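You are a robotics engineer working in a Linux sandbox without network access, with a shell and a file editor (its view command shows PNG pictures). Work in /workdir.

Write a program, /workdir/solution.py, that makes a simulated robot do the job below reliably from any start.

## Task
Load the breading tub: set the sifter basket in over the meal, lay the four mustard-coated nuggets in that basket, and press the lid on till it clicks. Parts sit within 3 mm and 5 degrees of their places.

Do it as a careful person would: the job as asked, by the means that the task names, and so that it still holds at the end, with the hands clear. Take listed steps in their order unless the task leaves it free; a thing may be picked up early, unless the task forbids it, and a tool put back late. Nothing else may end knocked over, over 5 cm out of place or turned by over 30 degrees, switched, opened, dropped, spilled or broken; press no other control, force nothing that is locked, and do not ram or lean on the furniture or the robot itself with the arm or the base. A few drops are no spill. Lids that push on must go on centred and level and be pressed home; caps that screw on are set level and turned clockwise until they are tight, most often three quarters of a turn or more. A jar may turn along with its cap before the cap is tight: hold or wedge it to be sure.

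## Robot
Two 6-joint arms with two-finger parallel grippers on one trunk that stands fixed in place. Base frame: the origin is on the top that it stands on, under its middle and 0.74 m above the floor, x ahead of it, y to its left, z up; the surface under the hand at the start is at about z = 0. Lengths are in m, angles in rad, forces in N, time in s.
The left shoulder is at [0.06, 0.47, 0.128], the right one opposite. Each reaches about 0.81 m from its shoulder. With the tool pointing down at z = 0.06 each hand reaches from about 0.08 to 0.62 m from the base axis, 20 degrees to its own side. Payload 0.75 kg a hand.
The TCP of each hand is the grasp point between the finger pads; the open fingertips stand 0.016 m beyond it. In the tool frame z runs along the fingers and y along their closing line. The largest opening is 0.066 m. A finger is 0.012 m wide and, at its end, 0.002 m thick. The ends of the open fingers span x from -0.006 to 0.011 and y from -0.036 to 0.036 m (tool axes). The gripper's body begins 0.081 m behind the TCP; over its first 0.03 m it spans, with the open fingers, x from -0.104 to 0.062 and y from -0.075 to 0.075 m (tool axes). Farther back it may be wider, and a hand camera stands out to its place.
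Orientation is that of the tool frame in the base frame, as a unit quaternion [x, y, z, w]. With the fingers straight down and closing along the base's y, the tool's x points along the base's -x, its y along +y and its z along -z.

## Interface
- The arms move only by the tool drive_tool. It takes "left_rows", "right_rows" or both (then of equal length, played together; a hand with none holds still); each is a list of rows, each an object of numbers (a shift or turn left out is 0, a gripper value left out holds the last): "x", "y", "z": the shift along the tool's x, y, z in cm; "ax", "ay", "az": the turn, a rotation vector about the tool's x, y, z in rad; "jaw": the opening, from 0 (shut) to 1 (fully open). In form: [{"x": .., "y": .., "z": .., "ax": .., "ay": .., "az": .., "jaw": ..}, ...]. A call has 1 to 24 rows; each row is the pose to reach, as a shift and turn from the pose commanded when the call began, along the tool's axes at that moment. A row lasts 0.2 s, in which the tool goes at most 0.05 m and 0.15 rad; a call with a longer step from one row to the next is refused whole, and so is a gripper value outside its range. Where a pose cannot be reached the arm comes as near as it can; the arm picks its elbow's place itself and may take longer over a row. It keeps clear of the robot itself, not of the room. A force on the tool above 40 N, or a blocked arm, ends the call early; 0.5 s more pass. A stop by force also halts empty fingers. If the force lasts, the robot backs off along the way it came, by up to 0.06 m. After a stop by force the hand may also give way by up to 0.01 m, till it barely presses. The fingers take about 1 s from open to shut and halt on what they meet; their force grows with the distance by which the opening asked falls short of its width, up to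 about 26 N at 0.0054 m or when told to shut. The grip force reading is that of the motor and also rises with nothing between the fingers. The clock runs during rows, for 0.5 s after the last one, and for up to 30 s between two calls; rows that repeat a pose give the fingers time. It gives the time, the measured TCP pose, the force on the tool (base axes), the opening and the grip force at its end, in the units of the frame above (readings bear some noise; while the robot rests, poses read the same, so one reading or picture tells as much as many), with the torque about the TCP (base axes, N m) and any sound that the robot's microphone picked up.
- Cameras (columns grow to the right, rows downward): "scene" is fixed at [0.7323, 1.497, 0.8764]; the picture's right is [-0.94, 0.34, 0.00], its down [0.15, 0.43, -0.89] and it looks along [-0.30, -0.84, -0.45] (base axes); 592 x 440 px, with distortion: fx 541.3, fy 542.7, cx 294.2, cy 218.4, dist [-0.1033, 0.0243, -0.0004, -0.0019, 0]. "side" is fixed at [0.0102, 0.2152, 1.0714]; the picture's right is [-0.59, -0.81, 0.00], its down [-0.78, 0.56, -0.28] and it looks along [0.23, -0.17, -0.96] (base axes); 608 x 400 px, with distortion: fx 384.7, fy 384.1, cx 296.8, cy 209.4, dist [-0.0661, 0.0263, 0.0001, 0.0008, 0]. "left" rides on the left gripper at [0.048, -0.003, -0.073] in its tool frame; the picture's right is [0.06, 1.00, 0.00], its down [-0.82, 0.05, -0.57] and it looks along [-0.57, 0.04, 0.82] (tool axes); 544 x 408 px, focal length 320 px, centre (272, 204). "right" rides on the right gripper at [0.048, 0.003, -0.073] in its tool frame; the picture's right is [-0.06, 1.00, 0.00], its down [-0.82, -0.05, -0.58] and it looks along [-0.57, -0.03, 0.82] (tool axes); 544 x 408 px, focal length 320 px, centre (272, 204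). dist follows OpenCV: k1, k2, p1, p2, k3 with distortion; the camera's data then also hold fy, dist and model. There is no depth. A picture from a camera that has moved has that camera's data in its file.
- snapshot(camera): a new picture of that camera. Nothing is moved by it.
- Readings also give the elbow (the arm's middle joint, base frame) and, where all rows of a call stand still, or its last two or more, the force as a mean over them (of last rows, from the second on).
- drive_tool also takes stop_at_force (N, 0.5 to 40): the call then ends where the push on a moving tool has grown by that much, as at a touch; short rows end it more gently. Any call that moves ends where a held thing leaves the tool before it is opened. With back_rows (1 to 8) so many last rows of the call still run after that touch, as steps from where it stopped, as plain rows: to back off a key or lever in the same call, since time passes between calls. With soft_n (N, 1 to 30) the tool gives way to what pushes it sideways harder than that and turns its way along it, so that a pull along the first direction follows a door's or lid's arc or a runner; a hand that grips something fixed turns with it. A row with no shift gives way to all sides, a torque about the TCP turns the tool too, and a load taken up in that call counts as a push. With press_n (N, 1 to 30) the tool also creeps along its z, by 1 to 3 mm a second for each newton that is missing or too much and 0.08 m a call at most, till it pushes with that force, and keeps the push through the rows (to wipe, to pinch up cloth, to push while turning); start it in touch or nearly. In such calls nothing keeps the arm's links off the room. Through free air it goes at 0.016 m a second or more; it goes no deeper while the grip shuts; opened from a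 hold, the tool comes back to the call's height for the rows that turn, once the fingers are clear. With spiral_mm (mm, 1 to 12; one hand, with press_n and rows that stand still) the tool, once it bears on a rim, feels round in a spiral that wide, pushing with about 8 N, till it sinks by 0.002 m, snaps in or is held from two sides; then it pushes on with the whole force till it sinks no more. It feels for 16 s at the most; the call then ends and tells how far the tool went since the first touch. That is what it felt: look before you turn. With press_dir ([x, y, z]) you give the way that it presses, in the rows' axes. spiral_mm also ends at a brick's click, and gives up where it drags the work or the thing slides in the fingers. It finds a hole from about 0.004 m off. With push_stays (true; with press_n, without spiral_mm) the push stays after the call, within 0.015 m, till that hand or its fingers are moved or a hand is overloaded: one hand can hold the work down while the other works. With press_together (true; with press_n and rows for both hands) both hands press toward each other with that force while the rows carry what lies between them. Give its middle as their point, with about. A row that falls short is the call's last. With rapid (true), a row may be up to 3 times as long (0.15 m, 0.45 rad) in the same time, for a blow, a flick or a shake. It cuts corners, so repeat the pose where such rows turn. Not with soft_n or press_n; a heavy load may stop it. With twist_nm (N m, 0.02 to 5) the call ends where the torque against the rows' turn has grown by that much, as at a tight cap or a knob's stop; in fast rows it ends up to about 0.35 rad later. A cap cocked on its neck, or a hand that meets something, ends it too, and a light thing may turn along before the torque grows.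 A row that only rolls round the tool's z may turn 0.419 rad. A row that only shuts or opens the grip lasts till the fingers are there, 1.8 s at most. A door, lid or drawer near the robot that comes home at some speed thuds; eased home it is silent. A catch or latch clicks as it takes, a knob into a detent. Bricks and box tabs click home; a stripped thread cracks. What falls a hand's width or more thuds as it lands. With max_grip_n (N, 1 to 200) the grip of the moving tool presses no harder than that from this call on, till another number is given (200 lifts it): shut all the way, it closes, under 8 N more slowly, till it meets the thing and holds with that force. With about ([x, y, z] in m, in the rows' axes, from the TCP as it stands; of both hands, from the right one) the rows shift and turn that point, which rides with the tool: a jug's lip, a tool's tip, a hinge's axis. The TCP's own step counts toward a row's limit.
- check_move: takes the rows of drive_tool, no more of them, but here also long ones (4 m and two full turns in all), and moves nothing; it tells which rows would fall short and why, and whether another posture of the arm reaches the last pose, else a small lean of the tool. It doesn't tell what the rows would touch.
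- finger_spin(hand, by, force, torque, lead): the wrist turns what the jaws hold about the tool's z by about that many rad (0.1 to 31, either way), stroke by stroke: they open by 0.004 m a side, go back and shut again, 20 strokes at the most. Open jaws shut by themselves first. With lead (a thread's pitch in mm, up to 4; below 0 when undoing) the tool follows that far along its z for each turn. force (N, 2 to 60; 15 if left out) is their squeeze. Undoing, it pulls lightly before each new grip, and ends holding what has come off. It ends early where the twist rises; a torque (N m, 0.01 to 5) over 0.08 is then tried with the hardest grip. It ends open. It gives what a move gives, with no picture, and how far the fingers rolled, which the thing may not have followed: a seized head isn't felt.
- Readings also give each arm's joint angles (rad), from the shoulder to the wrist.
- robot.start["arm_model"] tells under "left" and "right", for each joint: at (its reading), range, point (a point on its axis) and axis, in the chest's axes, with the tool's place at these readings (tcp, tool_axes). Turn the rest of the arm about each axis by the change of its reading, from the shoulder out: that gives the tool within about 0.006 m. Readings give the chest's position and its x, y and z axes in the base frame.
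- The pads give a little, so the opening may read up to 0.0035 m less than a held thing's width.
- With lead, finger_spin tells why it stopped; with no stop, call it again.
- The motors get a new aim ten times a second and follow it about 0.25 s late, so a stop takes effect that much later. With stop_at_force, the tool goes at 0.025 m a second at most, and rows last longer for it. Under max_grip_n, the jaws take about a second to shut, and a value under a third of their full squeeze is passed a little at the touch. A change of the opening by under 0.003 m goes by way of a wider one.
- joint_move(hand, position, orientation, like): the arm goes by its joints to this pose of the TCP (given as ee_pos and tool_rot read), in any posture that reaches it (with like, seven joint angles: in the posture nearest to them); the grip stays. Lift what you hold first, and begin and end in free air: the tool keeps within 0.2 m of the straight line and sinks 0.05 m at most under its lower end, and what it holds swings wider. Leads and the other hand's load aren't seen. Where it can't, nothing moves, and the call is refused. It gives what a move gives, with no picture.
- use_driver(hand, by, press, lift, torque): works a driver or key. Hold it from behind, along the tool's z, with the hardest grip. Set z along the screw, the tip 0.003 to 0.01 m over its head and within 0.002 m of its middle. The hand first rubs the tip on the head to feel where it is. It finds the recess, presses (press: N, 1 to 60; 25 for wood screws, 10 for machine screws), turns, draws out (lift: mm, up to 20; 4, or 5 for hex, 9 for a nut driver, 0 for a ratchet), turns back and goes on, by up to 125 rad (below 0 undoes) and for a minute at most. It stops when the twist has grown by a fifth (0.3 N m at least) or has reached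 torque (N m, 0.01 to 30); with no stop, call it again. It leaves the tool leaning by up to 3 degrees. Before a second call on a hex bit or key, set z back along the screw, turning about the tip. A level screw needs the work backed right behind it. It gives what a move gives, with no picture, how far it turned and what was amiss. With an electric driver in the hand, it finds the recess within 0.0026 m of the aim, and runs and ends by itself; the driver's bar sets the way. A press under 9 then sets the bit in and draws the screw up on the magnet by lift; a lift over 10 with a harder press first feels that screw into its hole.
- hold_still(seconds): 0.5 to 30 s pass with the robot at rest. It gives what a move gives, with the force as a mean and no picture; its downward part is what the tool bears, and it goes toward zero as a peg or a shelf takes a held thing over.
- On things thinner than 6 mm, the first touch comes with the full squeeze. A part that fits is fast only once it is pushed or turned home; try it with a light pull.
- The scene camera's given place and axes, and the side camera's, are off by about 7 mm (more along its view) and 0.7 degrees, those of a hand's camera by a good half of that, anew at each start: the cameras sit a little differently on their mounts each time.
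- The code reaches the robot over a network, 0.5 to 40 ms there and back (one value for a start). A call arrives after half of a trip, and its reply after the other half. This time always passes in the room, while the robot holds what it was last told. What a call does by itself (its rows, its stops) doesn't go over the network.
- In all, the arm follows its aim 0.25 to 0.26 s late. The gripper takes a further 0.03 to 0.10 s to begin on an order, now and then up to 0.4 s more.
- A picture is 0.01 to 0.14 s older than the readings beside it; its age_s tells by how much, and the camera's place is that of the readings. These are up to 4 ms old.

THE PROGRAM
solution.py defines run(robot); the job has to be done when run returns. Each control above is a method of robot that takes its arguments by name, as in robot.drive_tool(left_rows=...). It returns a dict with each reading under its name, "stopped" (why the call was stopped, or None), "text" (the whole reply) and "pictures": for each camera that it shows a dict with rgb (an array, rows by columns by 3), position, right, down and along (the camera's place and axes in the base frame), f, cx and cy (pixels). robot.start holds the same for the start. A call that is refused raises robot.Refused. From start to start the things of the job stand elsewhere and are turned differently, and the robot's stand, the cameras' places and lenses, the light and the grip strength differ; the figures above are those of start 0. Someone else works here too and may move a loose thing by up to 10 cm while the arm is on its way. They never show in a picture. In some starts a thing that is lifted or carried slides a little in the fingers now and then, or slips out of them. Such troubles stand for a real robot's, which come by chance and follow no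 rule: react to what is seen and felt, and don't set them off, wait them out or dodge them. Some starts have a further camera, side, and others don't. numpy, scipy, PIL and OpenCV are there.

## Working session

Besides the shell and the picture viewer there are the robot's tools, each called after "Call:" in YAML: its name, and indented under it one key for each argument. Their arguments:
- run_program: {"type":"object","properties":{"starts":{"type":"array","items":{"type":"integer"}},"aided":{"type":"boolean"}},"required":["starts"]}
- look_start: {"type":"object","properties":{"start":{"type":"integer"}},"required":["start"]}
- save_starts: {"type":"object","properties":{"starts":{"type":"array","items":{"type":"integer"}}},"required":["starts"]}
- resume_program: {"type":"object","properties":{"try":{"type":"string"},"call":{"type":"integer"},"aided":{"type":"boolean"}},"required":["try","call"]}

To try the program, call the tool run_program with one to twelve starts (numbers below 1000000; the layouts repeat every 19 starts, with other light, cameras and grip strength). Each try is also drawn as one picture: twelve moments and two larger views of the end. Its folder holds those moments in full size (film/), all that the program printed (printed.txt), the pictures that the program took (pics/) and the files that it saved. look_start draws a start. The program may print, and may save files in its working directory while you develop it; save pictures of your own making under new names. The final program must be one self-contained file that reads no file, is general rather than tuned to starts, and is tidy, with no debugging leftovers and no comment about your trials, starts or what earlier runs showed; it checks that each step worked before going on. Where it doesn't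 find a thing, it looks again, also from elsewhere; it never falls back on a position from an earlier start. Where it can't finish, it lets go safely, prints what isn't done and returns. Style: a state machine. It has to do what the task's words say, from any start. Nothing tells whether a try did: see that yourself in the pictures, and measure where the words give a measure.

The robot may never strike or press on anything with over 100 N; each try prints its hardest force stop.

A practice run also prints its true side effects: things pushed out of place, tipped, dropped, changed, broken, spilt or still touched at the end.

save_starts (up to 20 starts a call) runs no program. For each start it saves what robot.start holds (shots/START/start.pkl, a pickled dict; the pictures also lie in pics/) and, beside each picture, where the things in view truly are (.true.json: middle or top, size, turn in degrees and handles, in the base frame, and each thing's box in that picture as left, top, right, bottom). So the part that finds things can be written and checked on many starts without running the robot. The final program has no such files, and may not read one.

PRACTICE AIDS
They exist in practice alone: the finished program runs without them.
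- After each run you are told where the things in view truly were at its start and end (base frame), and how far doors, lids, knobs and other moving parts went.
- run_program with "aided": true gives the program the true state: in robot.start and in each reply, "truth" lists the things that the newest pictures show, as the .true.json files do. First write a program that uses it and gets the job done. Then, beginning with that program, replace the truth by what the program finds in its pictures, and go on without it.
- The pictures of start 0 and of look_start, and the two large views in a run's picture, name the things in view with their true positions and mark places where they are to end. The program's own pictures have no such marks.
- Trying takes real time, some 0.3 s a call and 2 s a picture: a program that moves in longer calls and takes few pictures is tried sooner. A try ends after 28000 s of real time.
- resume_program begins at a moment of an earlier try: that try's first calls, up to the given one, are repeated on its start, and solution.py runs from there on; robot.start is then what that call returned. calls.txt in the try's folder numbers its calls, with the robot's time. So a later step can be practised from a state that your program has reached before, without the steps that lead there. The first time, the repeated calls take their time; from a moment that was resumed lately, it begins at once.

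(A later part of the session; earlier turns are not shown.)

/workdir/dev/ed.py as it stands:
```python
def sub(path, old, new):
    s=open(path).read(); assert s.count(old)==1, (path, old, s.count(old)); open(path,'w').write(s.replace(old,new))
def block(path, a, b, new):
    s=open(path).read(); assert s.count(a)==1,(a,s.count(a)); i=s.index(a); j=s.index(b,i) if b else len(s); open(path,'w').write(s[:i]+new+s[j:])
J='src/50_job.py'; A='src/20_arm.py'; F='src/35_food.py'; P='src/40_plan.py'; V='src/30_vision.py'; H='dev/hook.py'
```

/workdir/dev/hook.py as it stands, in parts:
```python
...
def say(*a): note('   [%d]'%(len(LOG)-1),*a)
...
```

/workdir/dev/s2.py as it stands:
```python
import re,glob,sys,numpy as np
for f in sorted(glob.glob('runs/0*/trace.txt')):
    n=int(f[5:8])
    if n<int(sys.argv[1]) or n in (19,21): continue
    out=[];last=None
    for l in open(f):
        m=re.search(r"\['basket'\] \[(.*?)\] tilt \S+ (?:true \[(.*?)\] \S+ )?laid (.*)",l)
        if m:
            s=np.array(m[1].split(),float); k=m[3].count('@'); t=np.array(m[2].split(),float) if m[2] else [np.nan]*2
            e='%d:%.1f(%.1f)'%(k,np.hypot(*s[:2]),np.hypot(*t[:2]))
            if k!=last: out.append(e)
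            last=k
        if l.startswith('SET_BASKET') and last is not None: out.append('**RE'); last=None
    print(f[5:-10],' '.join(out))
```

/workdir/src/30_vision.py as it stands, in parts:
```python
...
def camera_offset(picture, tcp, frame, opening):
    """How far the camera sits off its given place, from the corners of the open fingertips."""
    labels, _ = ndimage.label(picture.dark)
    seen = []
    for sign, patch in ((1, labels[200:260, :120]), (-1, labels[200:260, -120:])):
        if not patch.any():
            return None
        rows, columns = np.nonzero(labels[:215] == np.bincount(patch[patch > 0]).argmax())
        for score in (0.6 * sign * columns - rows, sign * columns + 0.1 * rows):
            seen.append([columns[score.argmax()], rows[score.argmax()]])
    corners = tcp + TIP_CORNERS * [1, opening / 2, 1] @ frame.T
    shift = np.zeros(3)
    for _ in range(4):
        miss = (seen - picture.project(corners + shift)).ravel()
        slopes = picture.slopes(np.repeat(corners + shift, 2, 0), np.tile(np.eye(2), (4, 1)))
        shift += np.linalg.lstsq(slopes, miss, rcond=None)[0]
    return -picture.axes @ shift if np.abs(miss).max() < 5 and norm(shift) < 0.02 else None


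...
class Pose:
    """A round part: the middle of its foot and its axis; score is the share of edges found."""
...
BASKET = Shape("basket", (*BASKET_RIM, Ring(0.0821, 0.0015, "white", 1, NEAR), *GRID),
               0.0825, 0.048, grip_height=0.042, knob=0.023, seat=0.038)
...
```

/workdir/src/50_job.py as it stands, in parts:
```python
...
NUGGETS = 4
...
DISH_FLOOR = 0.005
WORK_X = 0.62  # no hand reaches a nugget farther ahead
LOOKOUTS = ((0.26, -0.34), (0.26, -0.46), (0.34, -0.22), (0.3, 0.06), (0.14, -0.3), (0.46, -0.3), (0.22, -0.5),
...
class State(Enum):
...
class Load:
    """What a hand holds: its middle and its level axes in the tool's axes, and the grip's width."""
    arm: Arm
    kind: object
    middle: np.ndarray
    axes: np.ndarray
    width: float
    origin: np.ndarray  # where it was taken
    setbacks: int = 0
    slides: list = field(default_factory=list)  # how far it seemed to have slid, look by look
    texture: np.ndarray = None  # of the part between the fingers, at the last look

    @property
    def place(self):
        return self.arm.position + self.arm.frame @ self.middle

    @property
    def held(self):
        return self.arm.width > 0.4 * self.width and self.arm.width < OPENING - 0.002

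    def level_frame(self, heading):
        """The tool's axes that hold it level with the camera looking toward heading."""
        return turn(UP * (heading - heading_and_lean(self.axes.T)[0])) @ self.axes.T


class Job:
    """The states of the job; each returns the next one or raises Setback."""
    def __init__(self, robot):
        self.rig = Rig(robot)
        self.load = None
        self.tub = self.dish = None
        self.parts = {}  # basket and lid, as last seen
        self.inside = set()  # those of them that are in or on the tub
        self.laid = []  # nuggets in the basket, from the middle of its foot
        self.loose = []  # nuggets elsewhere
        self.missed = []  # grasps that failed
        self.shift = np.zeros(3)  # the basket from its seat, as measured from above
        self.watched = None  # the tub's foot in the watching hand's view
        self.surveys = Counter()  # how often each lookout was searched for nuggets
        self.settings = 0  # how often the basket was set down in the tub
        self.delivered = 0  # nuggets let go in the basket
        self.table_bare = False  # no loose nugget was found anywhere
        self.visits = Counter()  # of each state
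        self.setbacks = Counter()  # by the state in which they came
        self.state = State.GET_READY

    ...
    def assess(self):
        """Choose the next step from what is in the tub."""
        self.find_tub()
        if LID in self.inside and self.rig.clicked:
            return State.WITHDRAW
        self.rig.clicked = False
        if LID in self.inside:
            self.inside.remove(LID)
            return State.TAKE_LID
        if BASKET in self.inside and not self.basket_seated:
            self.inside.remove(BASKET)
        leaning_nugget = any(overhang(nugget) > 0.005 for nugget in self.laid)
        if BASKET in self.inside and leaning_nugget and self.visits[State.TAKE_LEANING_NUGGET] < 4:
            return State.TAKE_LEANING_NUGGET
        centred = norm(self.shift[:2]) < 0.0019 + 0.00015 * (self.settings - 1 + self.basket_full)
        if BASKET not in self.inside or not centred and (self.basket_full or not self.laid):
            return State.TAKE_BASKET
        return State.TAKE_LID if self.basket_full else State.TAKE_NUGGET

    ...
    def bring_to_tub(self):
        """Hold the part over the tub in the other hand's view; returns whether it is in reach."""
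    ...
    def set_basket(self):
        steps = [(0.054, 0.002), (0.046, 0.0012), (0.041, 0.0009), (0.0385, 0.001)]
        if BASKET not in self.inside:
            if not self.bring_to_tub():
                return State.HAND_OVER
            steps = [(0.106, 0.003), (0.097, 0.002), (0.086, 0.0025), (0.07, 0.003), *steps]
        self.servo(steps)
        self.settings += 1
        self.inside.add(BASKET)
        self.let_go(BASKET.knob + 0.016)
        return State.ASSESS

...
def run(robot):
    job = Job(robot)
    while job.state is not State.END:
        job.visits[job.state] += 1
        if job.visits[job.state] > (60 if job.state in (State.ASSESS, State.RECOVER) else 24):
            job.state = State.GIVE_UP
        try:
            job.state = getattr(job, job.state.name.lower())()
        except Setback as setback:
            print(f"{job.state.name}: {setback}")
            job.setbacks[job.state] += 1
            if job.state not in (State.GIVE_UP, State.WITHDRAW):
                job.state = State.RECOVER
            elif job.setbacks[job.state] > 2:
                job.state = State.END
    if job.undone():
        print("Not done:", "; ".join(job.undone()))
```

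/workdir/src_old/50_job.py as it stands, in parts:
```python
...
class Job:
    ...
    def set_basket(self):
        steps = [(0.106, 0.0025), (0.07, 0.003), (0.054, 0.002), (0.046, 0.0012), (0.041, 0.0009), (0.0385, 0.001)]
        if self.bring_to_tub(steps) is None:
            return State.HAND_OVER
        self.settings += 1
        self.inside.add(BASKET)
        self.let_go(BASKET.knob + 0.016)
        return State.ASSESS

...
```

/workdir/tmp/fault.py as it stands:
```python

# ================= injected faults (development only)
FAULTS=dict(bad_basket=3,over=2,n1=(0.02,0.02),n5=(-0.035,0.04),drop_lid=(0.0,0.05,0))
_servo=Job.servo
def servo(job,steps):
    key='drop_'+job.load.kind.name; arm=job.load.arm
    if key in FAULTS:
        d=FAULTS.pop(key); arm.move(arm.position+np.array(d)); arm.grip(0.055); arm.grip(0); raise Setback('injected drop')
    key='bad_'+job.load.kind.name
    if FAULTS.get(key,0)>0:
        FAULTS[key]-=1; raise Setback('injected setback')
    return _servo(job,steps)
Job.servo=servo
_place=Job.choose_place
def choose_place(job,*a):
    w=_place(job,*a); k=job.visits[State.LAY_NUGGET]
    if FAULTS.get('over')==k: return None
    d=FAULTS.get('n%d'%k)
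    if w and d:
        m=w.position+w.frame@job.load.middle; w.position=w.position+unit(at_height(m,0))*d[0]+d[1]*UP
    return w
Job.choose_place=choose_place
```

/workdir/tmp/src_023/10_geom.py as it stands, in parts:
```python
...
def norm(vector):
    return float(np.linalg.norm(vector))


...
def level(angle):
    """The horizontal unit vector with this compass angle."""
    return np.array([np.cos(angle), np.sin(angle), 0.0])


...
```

```bash
cd /workdir && sed -n 300,326p src/50_job.py; python dev/s2.py 16
```

```text
        for distance in (0.07, 0.035):
            pose = find_round(arm.look(), shape, pose, 0.1)
            if pose is None or apart(pose.up(shape.grip_height), knob) > 0.04:
                raise Setback(f"the {shape.name} isn't where it was")
            self.parts[shape], knob = pose, pose.up(shape.grip_height)
            sightings.append(knob)
            arm.move(knob - distance * frame[:, 2], frame, speed=0.1)
        knob = knob + np.clip(sightings[1] - sightings[0], -0.008, 0.008)
        arm.move(knob - 0.025 * frame[:, 2], frame, speed=0.06, jaw=shape.knob + 0.028, within=0.0025)
        if arm.lower(knob, frame) > 0.008:
            raise Setback(f"the fingers met the {shape.name}'s knob")
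        arm.grip(0, max_grip_n=200)
        if abs(arm.width - shape.knob) > 0.004:
            raise Setback(f"the fingers missed the {shape.name}'s knob")
        self.load = Load(arm, shape, -shape.grip_height * frame.T @ pose.axis, frame.T @ pose.frame, arm.width, knob)
        if shape not in self.inside:
            del self.parts[shape]

    def take_basket(self):
        self.take_round(BASKET)
        return State.SET_BASKET

    def take_lid(self):
        self.take_round(LID)
        return State.SET_LID

    def post_watcher(self, watcher, holder_hand):
016_start40 0:0.7(1.4) 1:0.8(1.4) 2:3.3(2.8) 3:3.2(2.8) 4:3.3(3.6) **RE 4:0.4(1.0)
016_start43 0:2.2(2.8) **RE 0:0.8(1.4) 1:0.6(1.4) 2:0.6(1.0) 3:0.6(1.0) 4:0.6(1.4)
016_start45 0:3.2(3.2) **RE 0:2.1(1.0) **RE 0:0.4(1.4) 1:2.0(2.2) 2:1.9(2.2) 3:2.0(2.2)
016_start47 0:0.2(1.0) 1:0.2(1.0) 2:0.2(1.0) 3:0.3(1.0) 4:0.2(1.0)
016_start50 0:0.6(1.4) 1:0.8(1.0) 2:0.8(1.0) 3:0.9(1.0) 4:0.4(0.0)
016_start72 0:2.2(2.0) **RE 0:1.1(1.4) 1:1.1(0.0) 2:0.8(0.0) 3:1.1(0.0) 4:1.0(0.0)
017_start45 0:3.6(3.2) **RE 0:1.3(1.0) 1:1.4(1.0) 2:1.2(1.0) 3:1.3(1.0) 4:1.5(1.0)
017_start55 0:2.0(2.2) 1:2.0(2.2) 2:2.0(2.2) 3:2.0(2.2) 4:2.0(2.2)
017_start56 0:0.7(1.0) 1:0.7(1.0) 2:0.7(1.0) 3:0.6(1.0) 4:0.7(1.0)
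017_start57 0:0.7(1.0) 1:0.6(1.0) 2:0.6(1.0) 3:0.7(1.0) 4:0.7(0.0)
017_start61 0:1.5(1.4) 1:1.9(2.0) 2:2.0(1.0) 3:2.3(2.0) 4:2.3(2.0) **RE 4:1.1(1.4)
017_start65 0:1.0(1.4) 1:1.1(1.0) 2:0.9(1.0) 3:1.0(1.0) 4:1.0(1.0)
018_start58 0:0.6(0.0) 1:0.8(0.0) 2:0.7(0.0) 3:0.9(0.0) 4:2.0(2.2)
018_start60 0:2.5(3.2) **RE 0:0.6(1.0) 1:0.7(1.0) 2:0.7(1.0) 3:0.7(1.0) 4:3.5(2.2) **RE 4:0.8(1.0)
018_start63 
018_start67 0:1.3(2.2) 1:1.2(2.2) 2:1.1(1.0) 3:1.1(1.4) 4:1.1(1.4)
018_start68 0:2.4(2.8) **RE 0:0.5(0.0) 1:0.7(1.0) 2:0.9(1.4) 3:1.8(2.2) 4:1.8(2.8)
018_start70 0:1.2(1.4) 1:0.7(0.0) 2:3.1(3.6) 3:3.0(3.6) 4:3.0(3.2) **RE 4:1.3(1.0)
018_start71 0:2.5(2.2) **RE 0:0.6(1.0) 1:0.7(1.0) 2:0.7(1.4) 3:0.8(1.4) 4:2.7(3.2) **RE 4:0.6(1.0)
018_start73 0:1.7(2.2) 1:1.7(2.2) 2:2.3(2.2) 3:2.3(2.2) 4:2.6(2.8) **RE 4:1.0(1.0)
024_start81 0:0.6(1.0) 1:0.6(1.0) 2:0.5(1.0) 3:0.4(1.0) 4:0.4(1.0)
024_start82 0:0.9(1.0) 1:0.9(1.0) 2:1.0(1.0) 3:0.9(1.0) 4:0.9(1.0)
024_start83 0:0.9(0.0) 1:1.6(1.0) 2:1.5(1.0) 3:1.4(1.0) 4:1.4(1.0)
024_start84 0:0.3(1.0) 1:0.3(0.0) 2:0.2(1.0) 3:0.2(1.0) 4:0.2(1.0)
024_start85 0:0.9(1.0) 1:0.9(1.0) 2:0.9(1.0) 3:0.5(1.0) 4:0.5(1.0)
024_start86 0:1.3(1.0) 1:1.4(1.0) 2:2.3(2.8) 3:2.2(2.8) 4:2.3(2.8) **RE 4:0.2(0.0)
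024_start89 0:0.9(1.4) 1:1.0(1.4) 2:0.9(1.4) 3:1.1(1.4) 4:1.1(1.4)
024_start98 0:0.6(1.0) 1:0.5(1.4) 2:0.6(1.4) 3:0.5(1.4) 4:0.5(1.4)
025_start108 0:1.6(1.4) 1:0.8(1.0) 2:0.7(1.0) 3:0.7(1.0) 4:1.8(2.0)
025_start117 0:0.2(0.0) 1:0.4(0.0) 2:0.5(0.0) 3:0.4(0.0) 4:0.4(0.0)
026_start100 0:1.7(1.4) 1:1.7(1.4) 2:1.7(1.4) 3:1.6(1.4) 4:1.6(1.4)
026_start110 0:0.7(0.0) 1:0.7(0.0) 2:0.7(0.0) 3:0.7(0.0) 4:0.8(1.0)
026_start136 0:0.2(0.0) 1:0.3(0.0) 2:0.2(0.0) 3:0.3(0.0) 4:0.3(1.0)
026_start87 0:1.1(1.0) 1:1.1(1.0) 2:1.2(1.0) 3:1.1(1.0) 4:1.1(1.0)
026_start88 0:1.1(1.0) 1:1.1(1.0) 2:1.1(2.0) 3:0.9(1.0) 4:0.8(1.0)
026_start90 0:0.4(0.0) 1:0.4(0.0) 2:0.4(0.0) 3:0.4(0.0) 4:0.4(0.0)
026_start92 0:0.1(0.0) 1:0.1(0.0) 2:0.1(0.0) 3:0.1(0.0) 4:0.0(0.0)
026_start93 0:1.6(2.2) 1:2.0(2.2) 2:1.8(2.2) 3:1.8(1.4) 4:1.7(2.2)
```

```bash
cd /workdir && cat mkf.sh && cp -r src tmp/src_026 && python - <<'E'
exec(open('dev/ed.py').read())
sub(J,'''WORK_X = 0.62''','''OFF_CENTRE = (0.0013, np.inf, np.inf, 0.0021, 0.0025)  # the basket may stay so far off, by the nuggets in it
WORK_X = 0.62''')
sub(J,'''        self.settings = 0  # how often the basket was set down in the tub
''','''        self.settings = Counter()  # how often the basket was set down in the tub, by the nuggets in it
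''')
sub(J,'''        centred = norm(self.shift[:2]) < 0.0019 + 0.00015 * (self.settings - 1 + self.basket_full)
        if BASKET not in self.inside or not centred and (self.basket_full or not self.laid):
            return State.TAKE_BASKET
''','''        if BASKET not in self.inside or not self.basket_centred:
            return State.TAKE_BASKET
''')
sub(J,'''    @property
    def basket_full(self):
''','''    @property
    def basket_centred(self):
        count = NUGGETS if self.basket_full else len(self.laid)
        return norm(self.shift[:2]) < OFF_CENTRE[count] + 0.0002 * self.settings[len(self.laid)]

    @property
    def basket_full(self):
''')
sub(J,'''        steps = [(0.054, 0.002), (0.046, 0.0012), (0.041, 0.0009), (0.0385, 0.001)]
''','''        steps = [(0.041, 0.0009), (0.0385, 0.001)]
''')
sub(J,'''(0.07, 0.003), *steps]''','''(0.07, 0.003), (0.054, 0.002), (0.046, 0.0012),
                     *steps]''')
sub(J,"self.settings += 1","self.settings[len(self.laid)] += 1")
sub(J,"except Setback as setback:","except (Setback, ValueError, LookupError) as setback:")
sub(V,'''        for score in (0.6 * sign''','''        if not len(rows):
            return None
        for score in (0.6 * sign''')
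E
grep -n "def set_basket" -A14 src/50_job.py
```

```text
#!/bin/bash
cd /workdir; sed "s/@@/$1/" dev/fault.py > tmp/fault.py; cat src/*.py dev/hook.py tmp/fault.py > solution.py; python -m py_compile solution.py
411:    def set_basket(self):
412-        steps = [(0.041, 0.0009), (0.0385, 0.001)]
413-        if BASKET not in self.inside:
414-            if not self.bring_to_tub():
415-                return State.HAND_OVER
416-            steps = [(0.106, 0.003), (0.097, 0.002), (0.086, 0.0025), (0.07, 0.003), (0.054, 0.002), (0.046, 0.0012),
417-                     *steps]
418-        self.servo(steps)
419-        self.settings[len(self.laid)] += 1
420-        self.inside.add(BASKET)
421-        self.let_go(BASKET.knob + 0.016)
422-        return State.ASSESS
423-
424-    def set_lid(self):
425-        if not self.bring_to_tub():
```

```bash
cd /workdir && cat dev/fault.py && python - <<'E'
exec(open('dev/ed.py').read())
sub(J,'''        steps = [(0.041, 0.0009), (0.0385, 0.001)]
        if BASKET not in self.inside:
            if not self.bring_to_tub():
                return State.HAND_OVER
            steps = [(0.106, 0.003), (0.097, 0.002), (0.086, 0.0025), (0.07, 0.003), (0.054, 0.002), (0.046, 0.0012),
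                     *steps]
        self.servo(steps)
''','''        descent = []  # a basket that is in the tub already is only nudged to the middle
        if BASKET not in self.inside:
            if not self.bring_to_tub():
                return State.HAND_OVER
            descent = [(0.106, 0.003), (0.097, 0.002), (0.086, 0.0025), (0.07, 0.003), (0.054, 0.002), (0.046, 0.0012)]
        self.servo([*descent, (0.041, 0.0009), (0.0385, 0.001)])
''')
E
awk 'length>120' src/*.py
```

```text
# ================= injected faults (development only)
FAULTS=dict(@@)
_servo=Job.servo
def servo(job,steps):
    key='drop_'+job.load.kind.name; arm=job.load.arm
    if key in FAULTS:
        d=FAULTS.pop(key); arm.move(arm.position+np.array(d)); arm.grip(0.055); arm.grip(0); raise Setback('injected drop')
    key='bad_'+job.load.kind.name
    if FAULTS.get(key,0)>0:
        FAULTS[key]-=1; raise Setback('injected setback')
    return _servo(job,steps)
Job.servo=servo
_place=Job.choose_place
def choose_place(job,*a):
    w=_place(job,*a); k=job.visits[State.LAY_NUGGET]
    if FAULTS.get('over')==k: return None
    d=FAULTS.get('n%d'%k)
    if w and d:
        m=w.position+w.frame@job.load.middle; w.position=w.position+unit(at_height(m,0))*d[0]+d[1]*UP
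    return w
Job.choose_place=choose_place
```

```bash
cd /workdir && cat >> dev/fault.py <<'E'
_centred=Job.basket_centred.fget
def _bc(job):
    if len(job.laid) in FAULTS.get('re',[]):
        FAULTS['re'].remove(len(job.laid)); FAULTS['skew']=len(job.laid)<4; return False
    return _centred(job)
Job.basket_centred=property(_bc)
_servo2=Job.servo
def servo2(job,steps):
    if FAULTS.pop('skew',None): job.tub=Pose(job.tub.foot+0.0028*level(np.random.rand()*6.28),job.tub.axis); say('skewed')
    return _servo2(job,steps)
Job.servo=servo2
E
./mkf.sh "re=[3,4]"
```

```text
(no output)
```

Call:
run_program:
  starts: [101,102,103,104]
  aided: true

```text
start 101: the program ran to its end; ended at 675 s after 485 calls; force stops 0; side effects: none; picture: runs/027_start101/film.png
truly, at the start (base frame, m): breading tub middle [0.309, -0.082, 0.046], turned 3.0 degrees; sifter basket middle [0.246, 0.191, 0.032], turned -173.0 degrees; mustard-coated catfish nugget middle [0.153, 0.033, 0.011], turned -15.0 degrees; mustard-coated catfish nugget middle [0.236, -0.29, 0.016], turned 50.0 degrees; mustard-coated catfish nugget middle [0.309, -0.261, 0.016], turned 16.0 degrees; mustard-coated catfish nugget middle [0.178, -0.388, 0.011], turned 17.0 degrees; breading tub lid middle [0.285, 0.46, 0.028], turned 61.0 degrees; breading tub leaflet middle [0.552, 0.058, 0.133], turned -90.0 degrees; green drying board middle [0.304, 0.327, 0.004], turned -89.0 degrees; square glass dish middle [0.305, -0.305, 0.014], turned -90.0 degrees
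truly, at the end (base frame, m): breading tub middle [0.309, -0.083, 0.046], turned 4.0 degrees; sifter basket middle [0.309, -0.082, 0.062], turned -178.0 degrees; mustard-coated catfish nugget middle [0.319, -0.129, 0.053], turned -16.0 degrees; mustard-coated catfish nugget middle [0.3, -0.039, 0.053], turned -119.0 degrees; mustard-coated catfish nugget middle [0.266, -0.092, 0.053], turned -47.0 degrees; mustard-coated catfish nugget middle [0.354, -0.074, 0.053], turned -124.0 degrees; breading tub lid middle [0.309, -0.083, 0.104], turned 2.0 degrees; green drying board middle [0.304, 0.327, 0.004], turned -89.0 degrees; square glass dish middle [0.299, -0.278, 0.014], turned -102.0 degrees; breading tub leaflet middle [0.552, 0.058, 0.133], turned -90.0 degrees
[24 t=100] TAKE_NUGGET: the nugget isn't where it was
[83 t=464] TAKE_NUGGET: the fingers missed the nugget
pictures 109 cpu 98

start 102: the program ran to its end; ended at 647 s after 451 calls; force stops 0; side effects: none; picture: runs/027_start102/film.png
truly, at the start (base frame, m): breading tub middle [0.351, 0.019, 0.046], turned -80.0 degrees; sifter basket middle [0.336, 0.231, 0.032], turned 177.0 degrees; mustard-coated catfish nugget middle [0.348, -0.208, 0.016], turned 32.0 degrees; mustard-coated catfish nugget middle [0.15, -0.121, 0.011], turned 46.0 degrees; mustard-coated catfish nugget middle [0.236, -0.319, 0.011], turned -175.0 degrees; mustard-coated catfish nugget middle [0.49, -0.232, 0.011], turned -180.0 degrees; breading tub lid middle [0.315, 0.483, 0.028], turned -111.0 degrees; square glass dish middle [0.355, -0.255, 0.014], turned -90.0 degrees; breading tub leaflet middle [0.601, 0.097, 0.133], turned -97.0 degrees; green drying board middle [0.342, 0.359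, 0.004], turned -92.0 degrees
truly, at the end (base frame, m): breading tub middle [0.351, 0.019, 0.046], turned -80.0 degrees; sifter basket middle [0.352, 0.019, 0.062], turned 162.0 degrees; mustard-coated catfish nugget middle [0.365, -0.02, 0.053], turned -7.0 degrees; mustard-coated catfish nugget middle [0.338, 0.061, 0.053], turned -114.0 degrees; mustard-coated catfish nugget middle [0.396, 0.04, 0.053], turned 97.0 degrees; mustard-coated catfish nugget middle [0.316, 0.01, 0.053], turned 59.0 degrees; breading tub lid middle [0.351, 0.019, 0.104], turned -172.0 degrees; green drying board middle [0.342, 0.359, 0.004], turned -92.0 degrees; square glass dish middle [0.355, -0.255, 0.014], turned -90.0 degrees; breading tub leaflet middle [0.601, 0.097, 0.133], turned -97.0 degrees
[47 t=301] LAY_NUGGET: the basket isn't where it was
[68 t=446] LAY_NUGGET: the right hand was stopped in row 1 (right hand): the held thing left the tool; the commanded pose is now the measured one
pictures 100 cpu 93

start 103: the program ran to its end; ended at 529 s after 377 calls; force stops 0; side effects: none; picture: runs/027_start103/film.png
truly, at the start (base frame, m): breading tub middle [0.275, -0.061, 0.046], turned -8.0 degrees; sifter basket middle [0.232, 0.19, 0.032], turned -17.0 degrees; mustard-coated catfish nugget middle [0.12, -0.236, 0.011], turned 75.0 degrees; mustard-coated catfish nugget middle [0.359, -0.248, 0.016], turned -92.0 degrees; mustard-coated catfish nugget middle [0.442, -0.329, 0.011], turned 14.0 degrees; mustard-coated catfish nugget middle [0.334, -0.471, 0.011], turned -72.0 degrees; breading tub lid middle [0.33, 0.469, 0.028], turned -170.0 degrees; breading tub leaflet middle [0.558, -0.047, 0.133], turned -89.0 degrees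; square glass dish middle [0.305, -0.305, 0.014], turned -90.0 degrees; green drying board middle [0.319, 0.318, 0.004], turned -85.0 degrees
truly, at the end (base frame, m): breading tub middle [0.274, -0.061, 0.046], turned -8.0 degrees; sifter basket middle [0.275, -0.063, 0.062], turned -38.0 degrees; mustard-coated catfish nugget middle [0.318, -0.052, 0.053], turned -35.0 degrees; breading tub lid middle [0.274, -0.061, 0.104], turned 119.0 degrees; green drying board middle [0.319, 0.318, 0.004], turned -85.0 degrees; square glass dish middle [0.305, -0.305, 0.014], turned -90.0 degrees; breading tub leaflet middle [0.558, -0.047, 0.133], turned -89.0 degrees
[44 t=246] LAY_NUGGET: the right hand was stopped in row 5 (right hand): the held thing left the tool; the commanded pose is now the measured one
pictures 88 cpu 84

start 104: the program ran to its end; ended at 533 s after 384 calls; force stops 0; side effects: none; picture: runs/027_start104/film.png
truly, at the start (base frame, m): breading tub middle [0.299, -0.031, 0.046], turned -177.0 degrees; sifter basket middle [0.258, 0.168, 0.032], turned -95.0 degrees; mustard-coated catfish nugget middle [0.495, -0.28, 0.011], turned 36.0 degrees; mustard-coated catfish nugget middle [0.365, -0.38, 0.016], turned 94.0 degrees; mustard-coated catfish nugget middle [0.26, -0.178, 0.011], turned -61.0 degrees; mustard-coated catfish nugget middle [0.202, -0.309, 0.011], turned 165.0 degrees; breading tub lid middle [0.318, 0.442, 0.028], turned -48.0 degrees; square glass dish middle [0.355, -0.305, 0.014], turned -90.0 degrees; green drying board middle [0.355, 0.29, 0.004], turned -90.0 degrees; breading tub leaflet middle [0.602, 0.017, 0.133], turned -90.0 degrees
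truly, at the end (base frame, m): breading tub middle [0.299, -0.032, 0.046], turned -177.0 degrees; sifter basket middle [0.298, -0.033, 0.062], turned -102.0 degrees; mustard-coated catfish nugget middle [0.285, 0.01, 0.053], turned 1.0 degrees; mustard-coated catfish nugget middle [0.342, -0.025, 0.053], turned 60.0 degrees; mustard-coated catfish nugget middle [0.252, -0.044, 0.053], turned 60.0 degrees; mustard-coated catfish nugget middle [0.31, -0.077, 0.053], turned 152.0 degrees; breading tub lid middle [0.299, -0.032, 0.104], turned -106.0 degrees; square glass dish middle [0.355, -0.305, 0.014], turned -90.0 degrees; green drying board middle [0.355, 0.29, 0.004], turned -90.0 degrees
[58 t=348] SET_BASKET: the tub has moved
pictures 85 cpu 81
```

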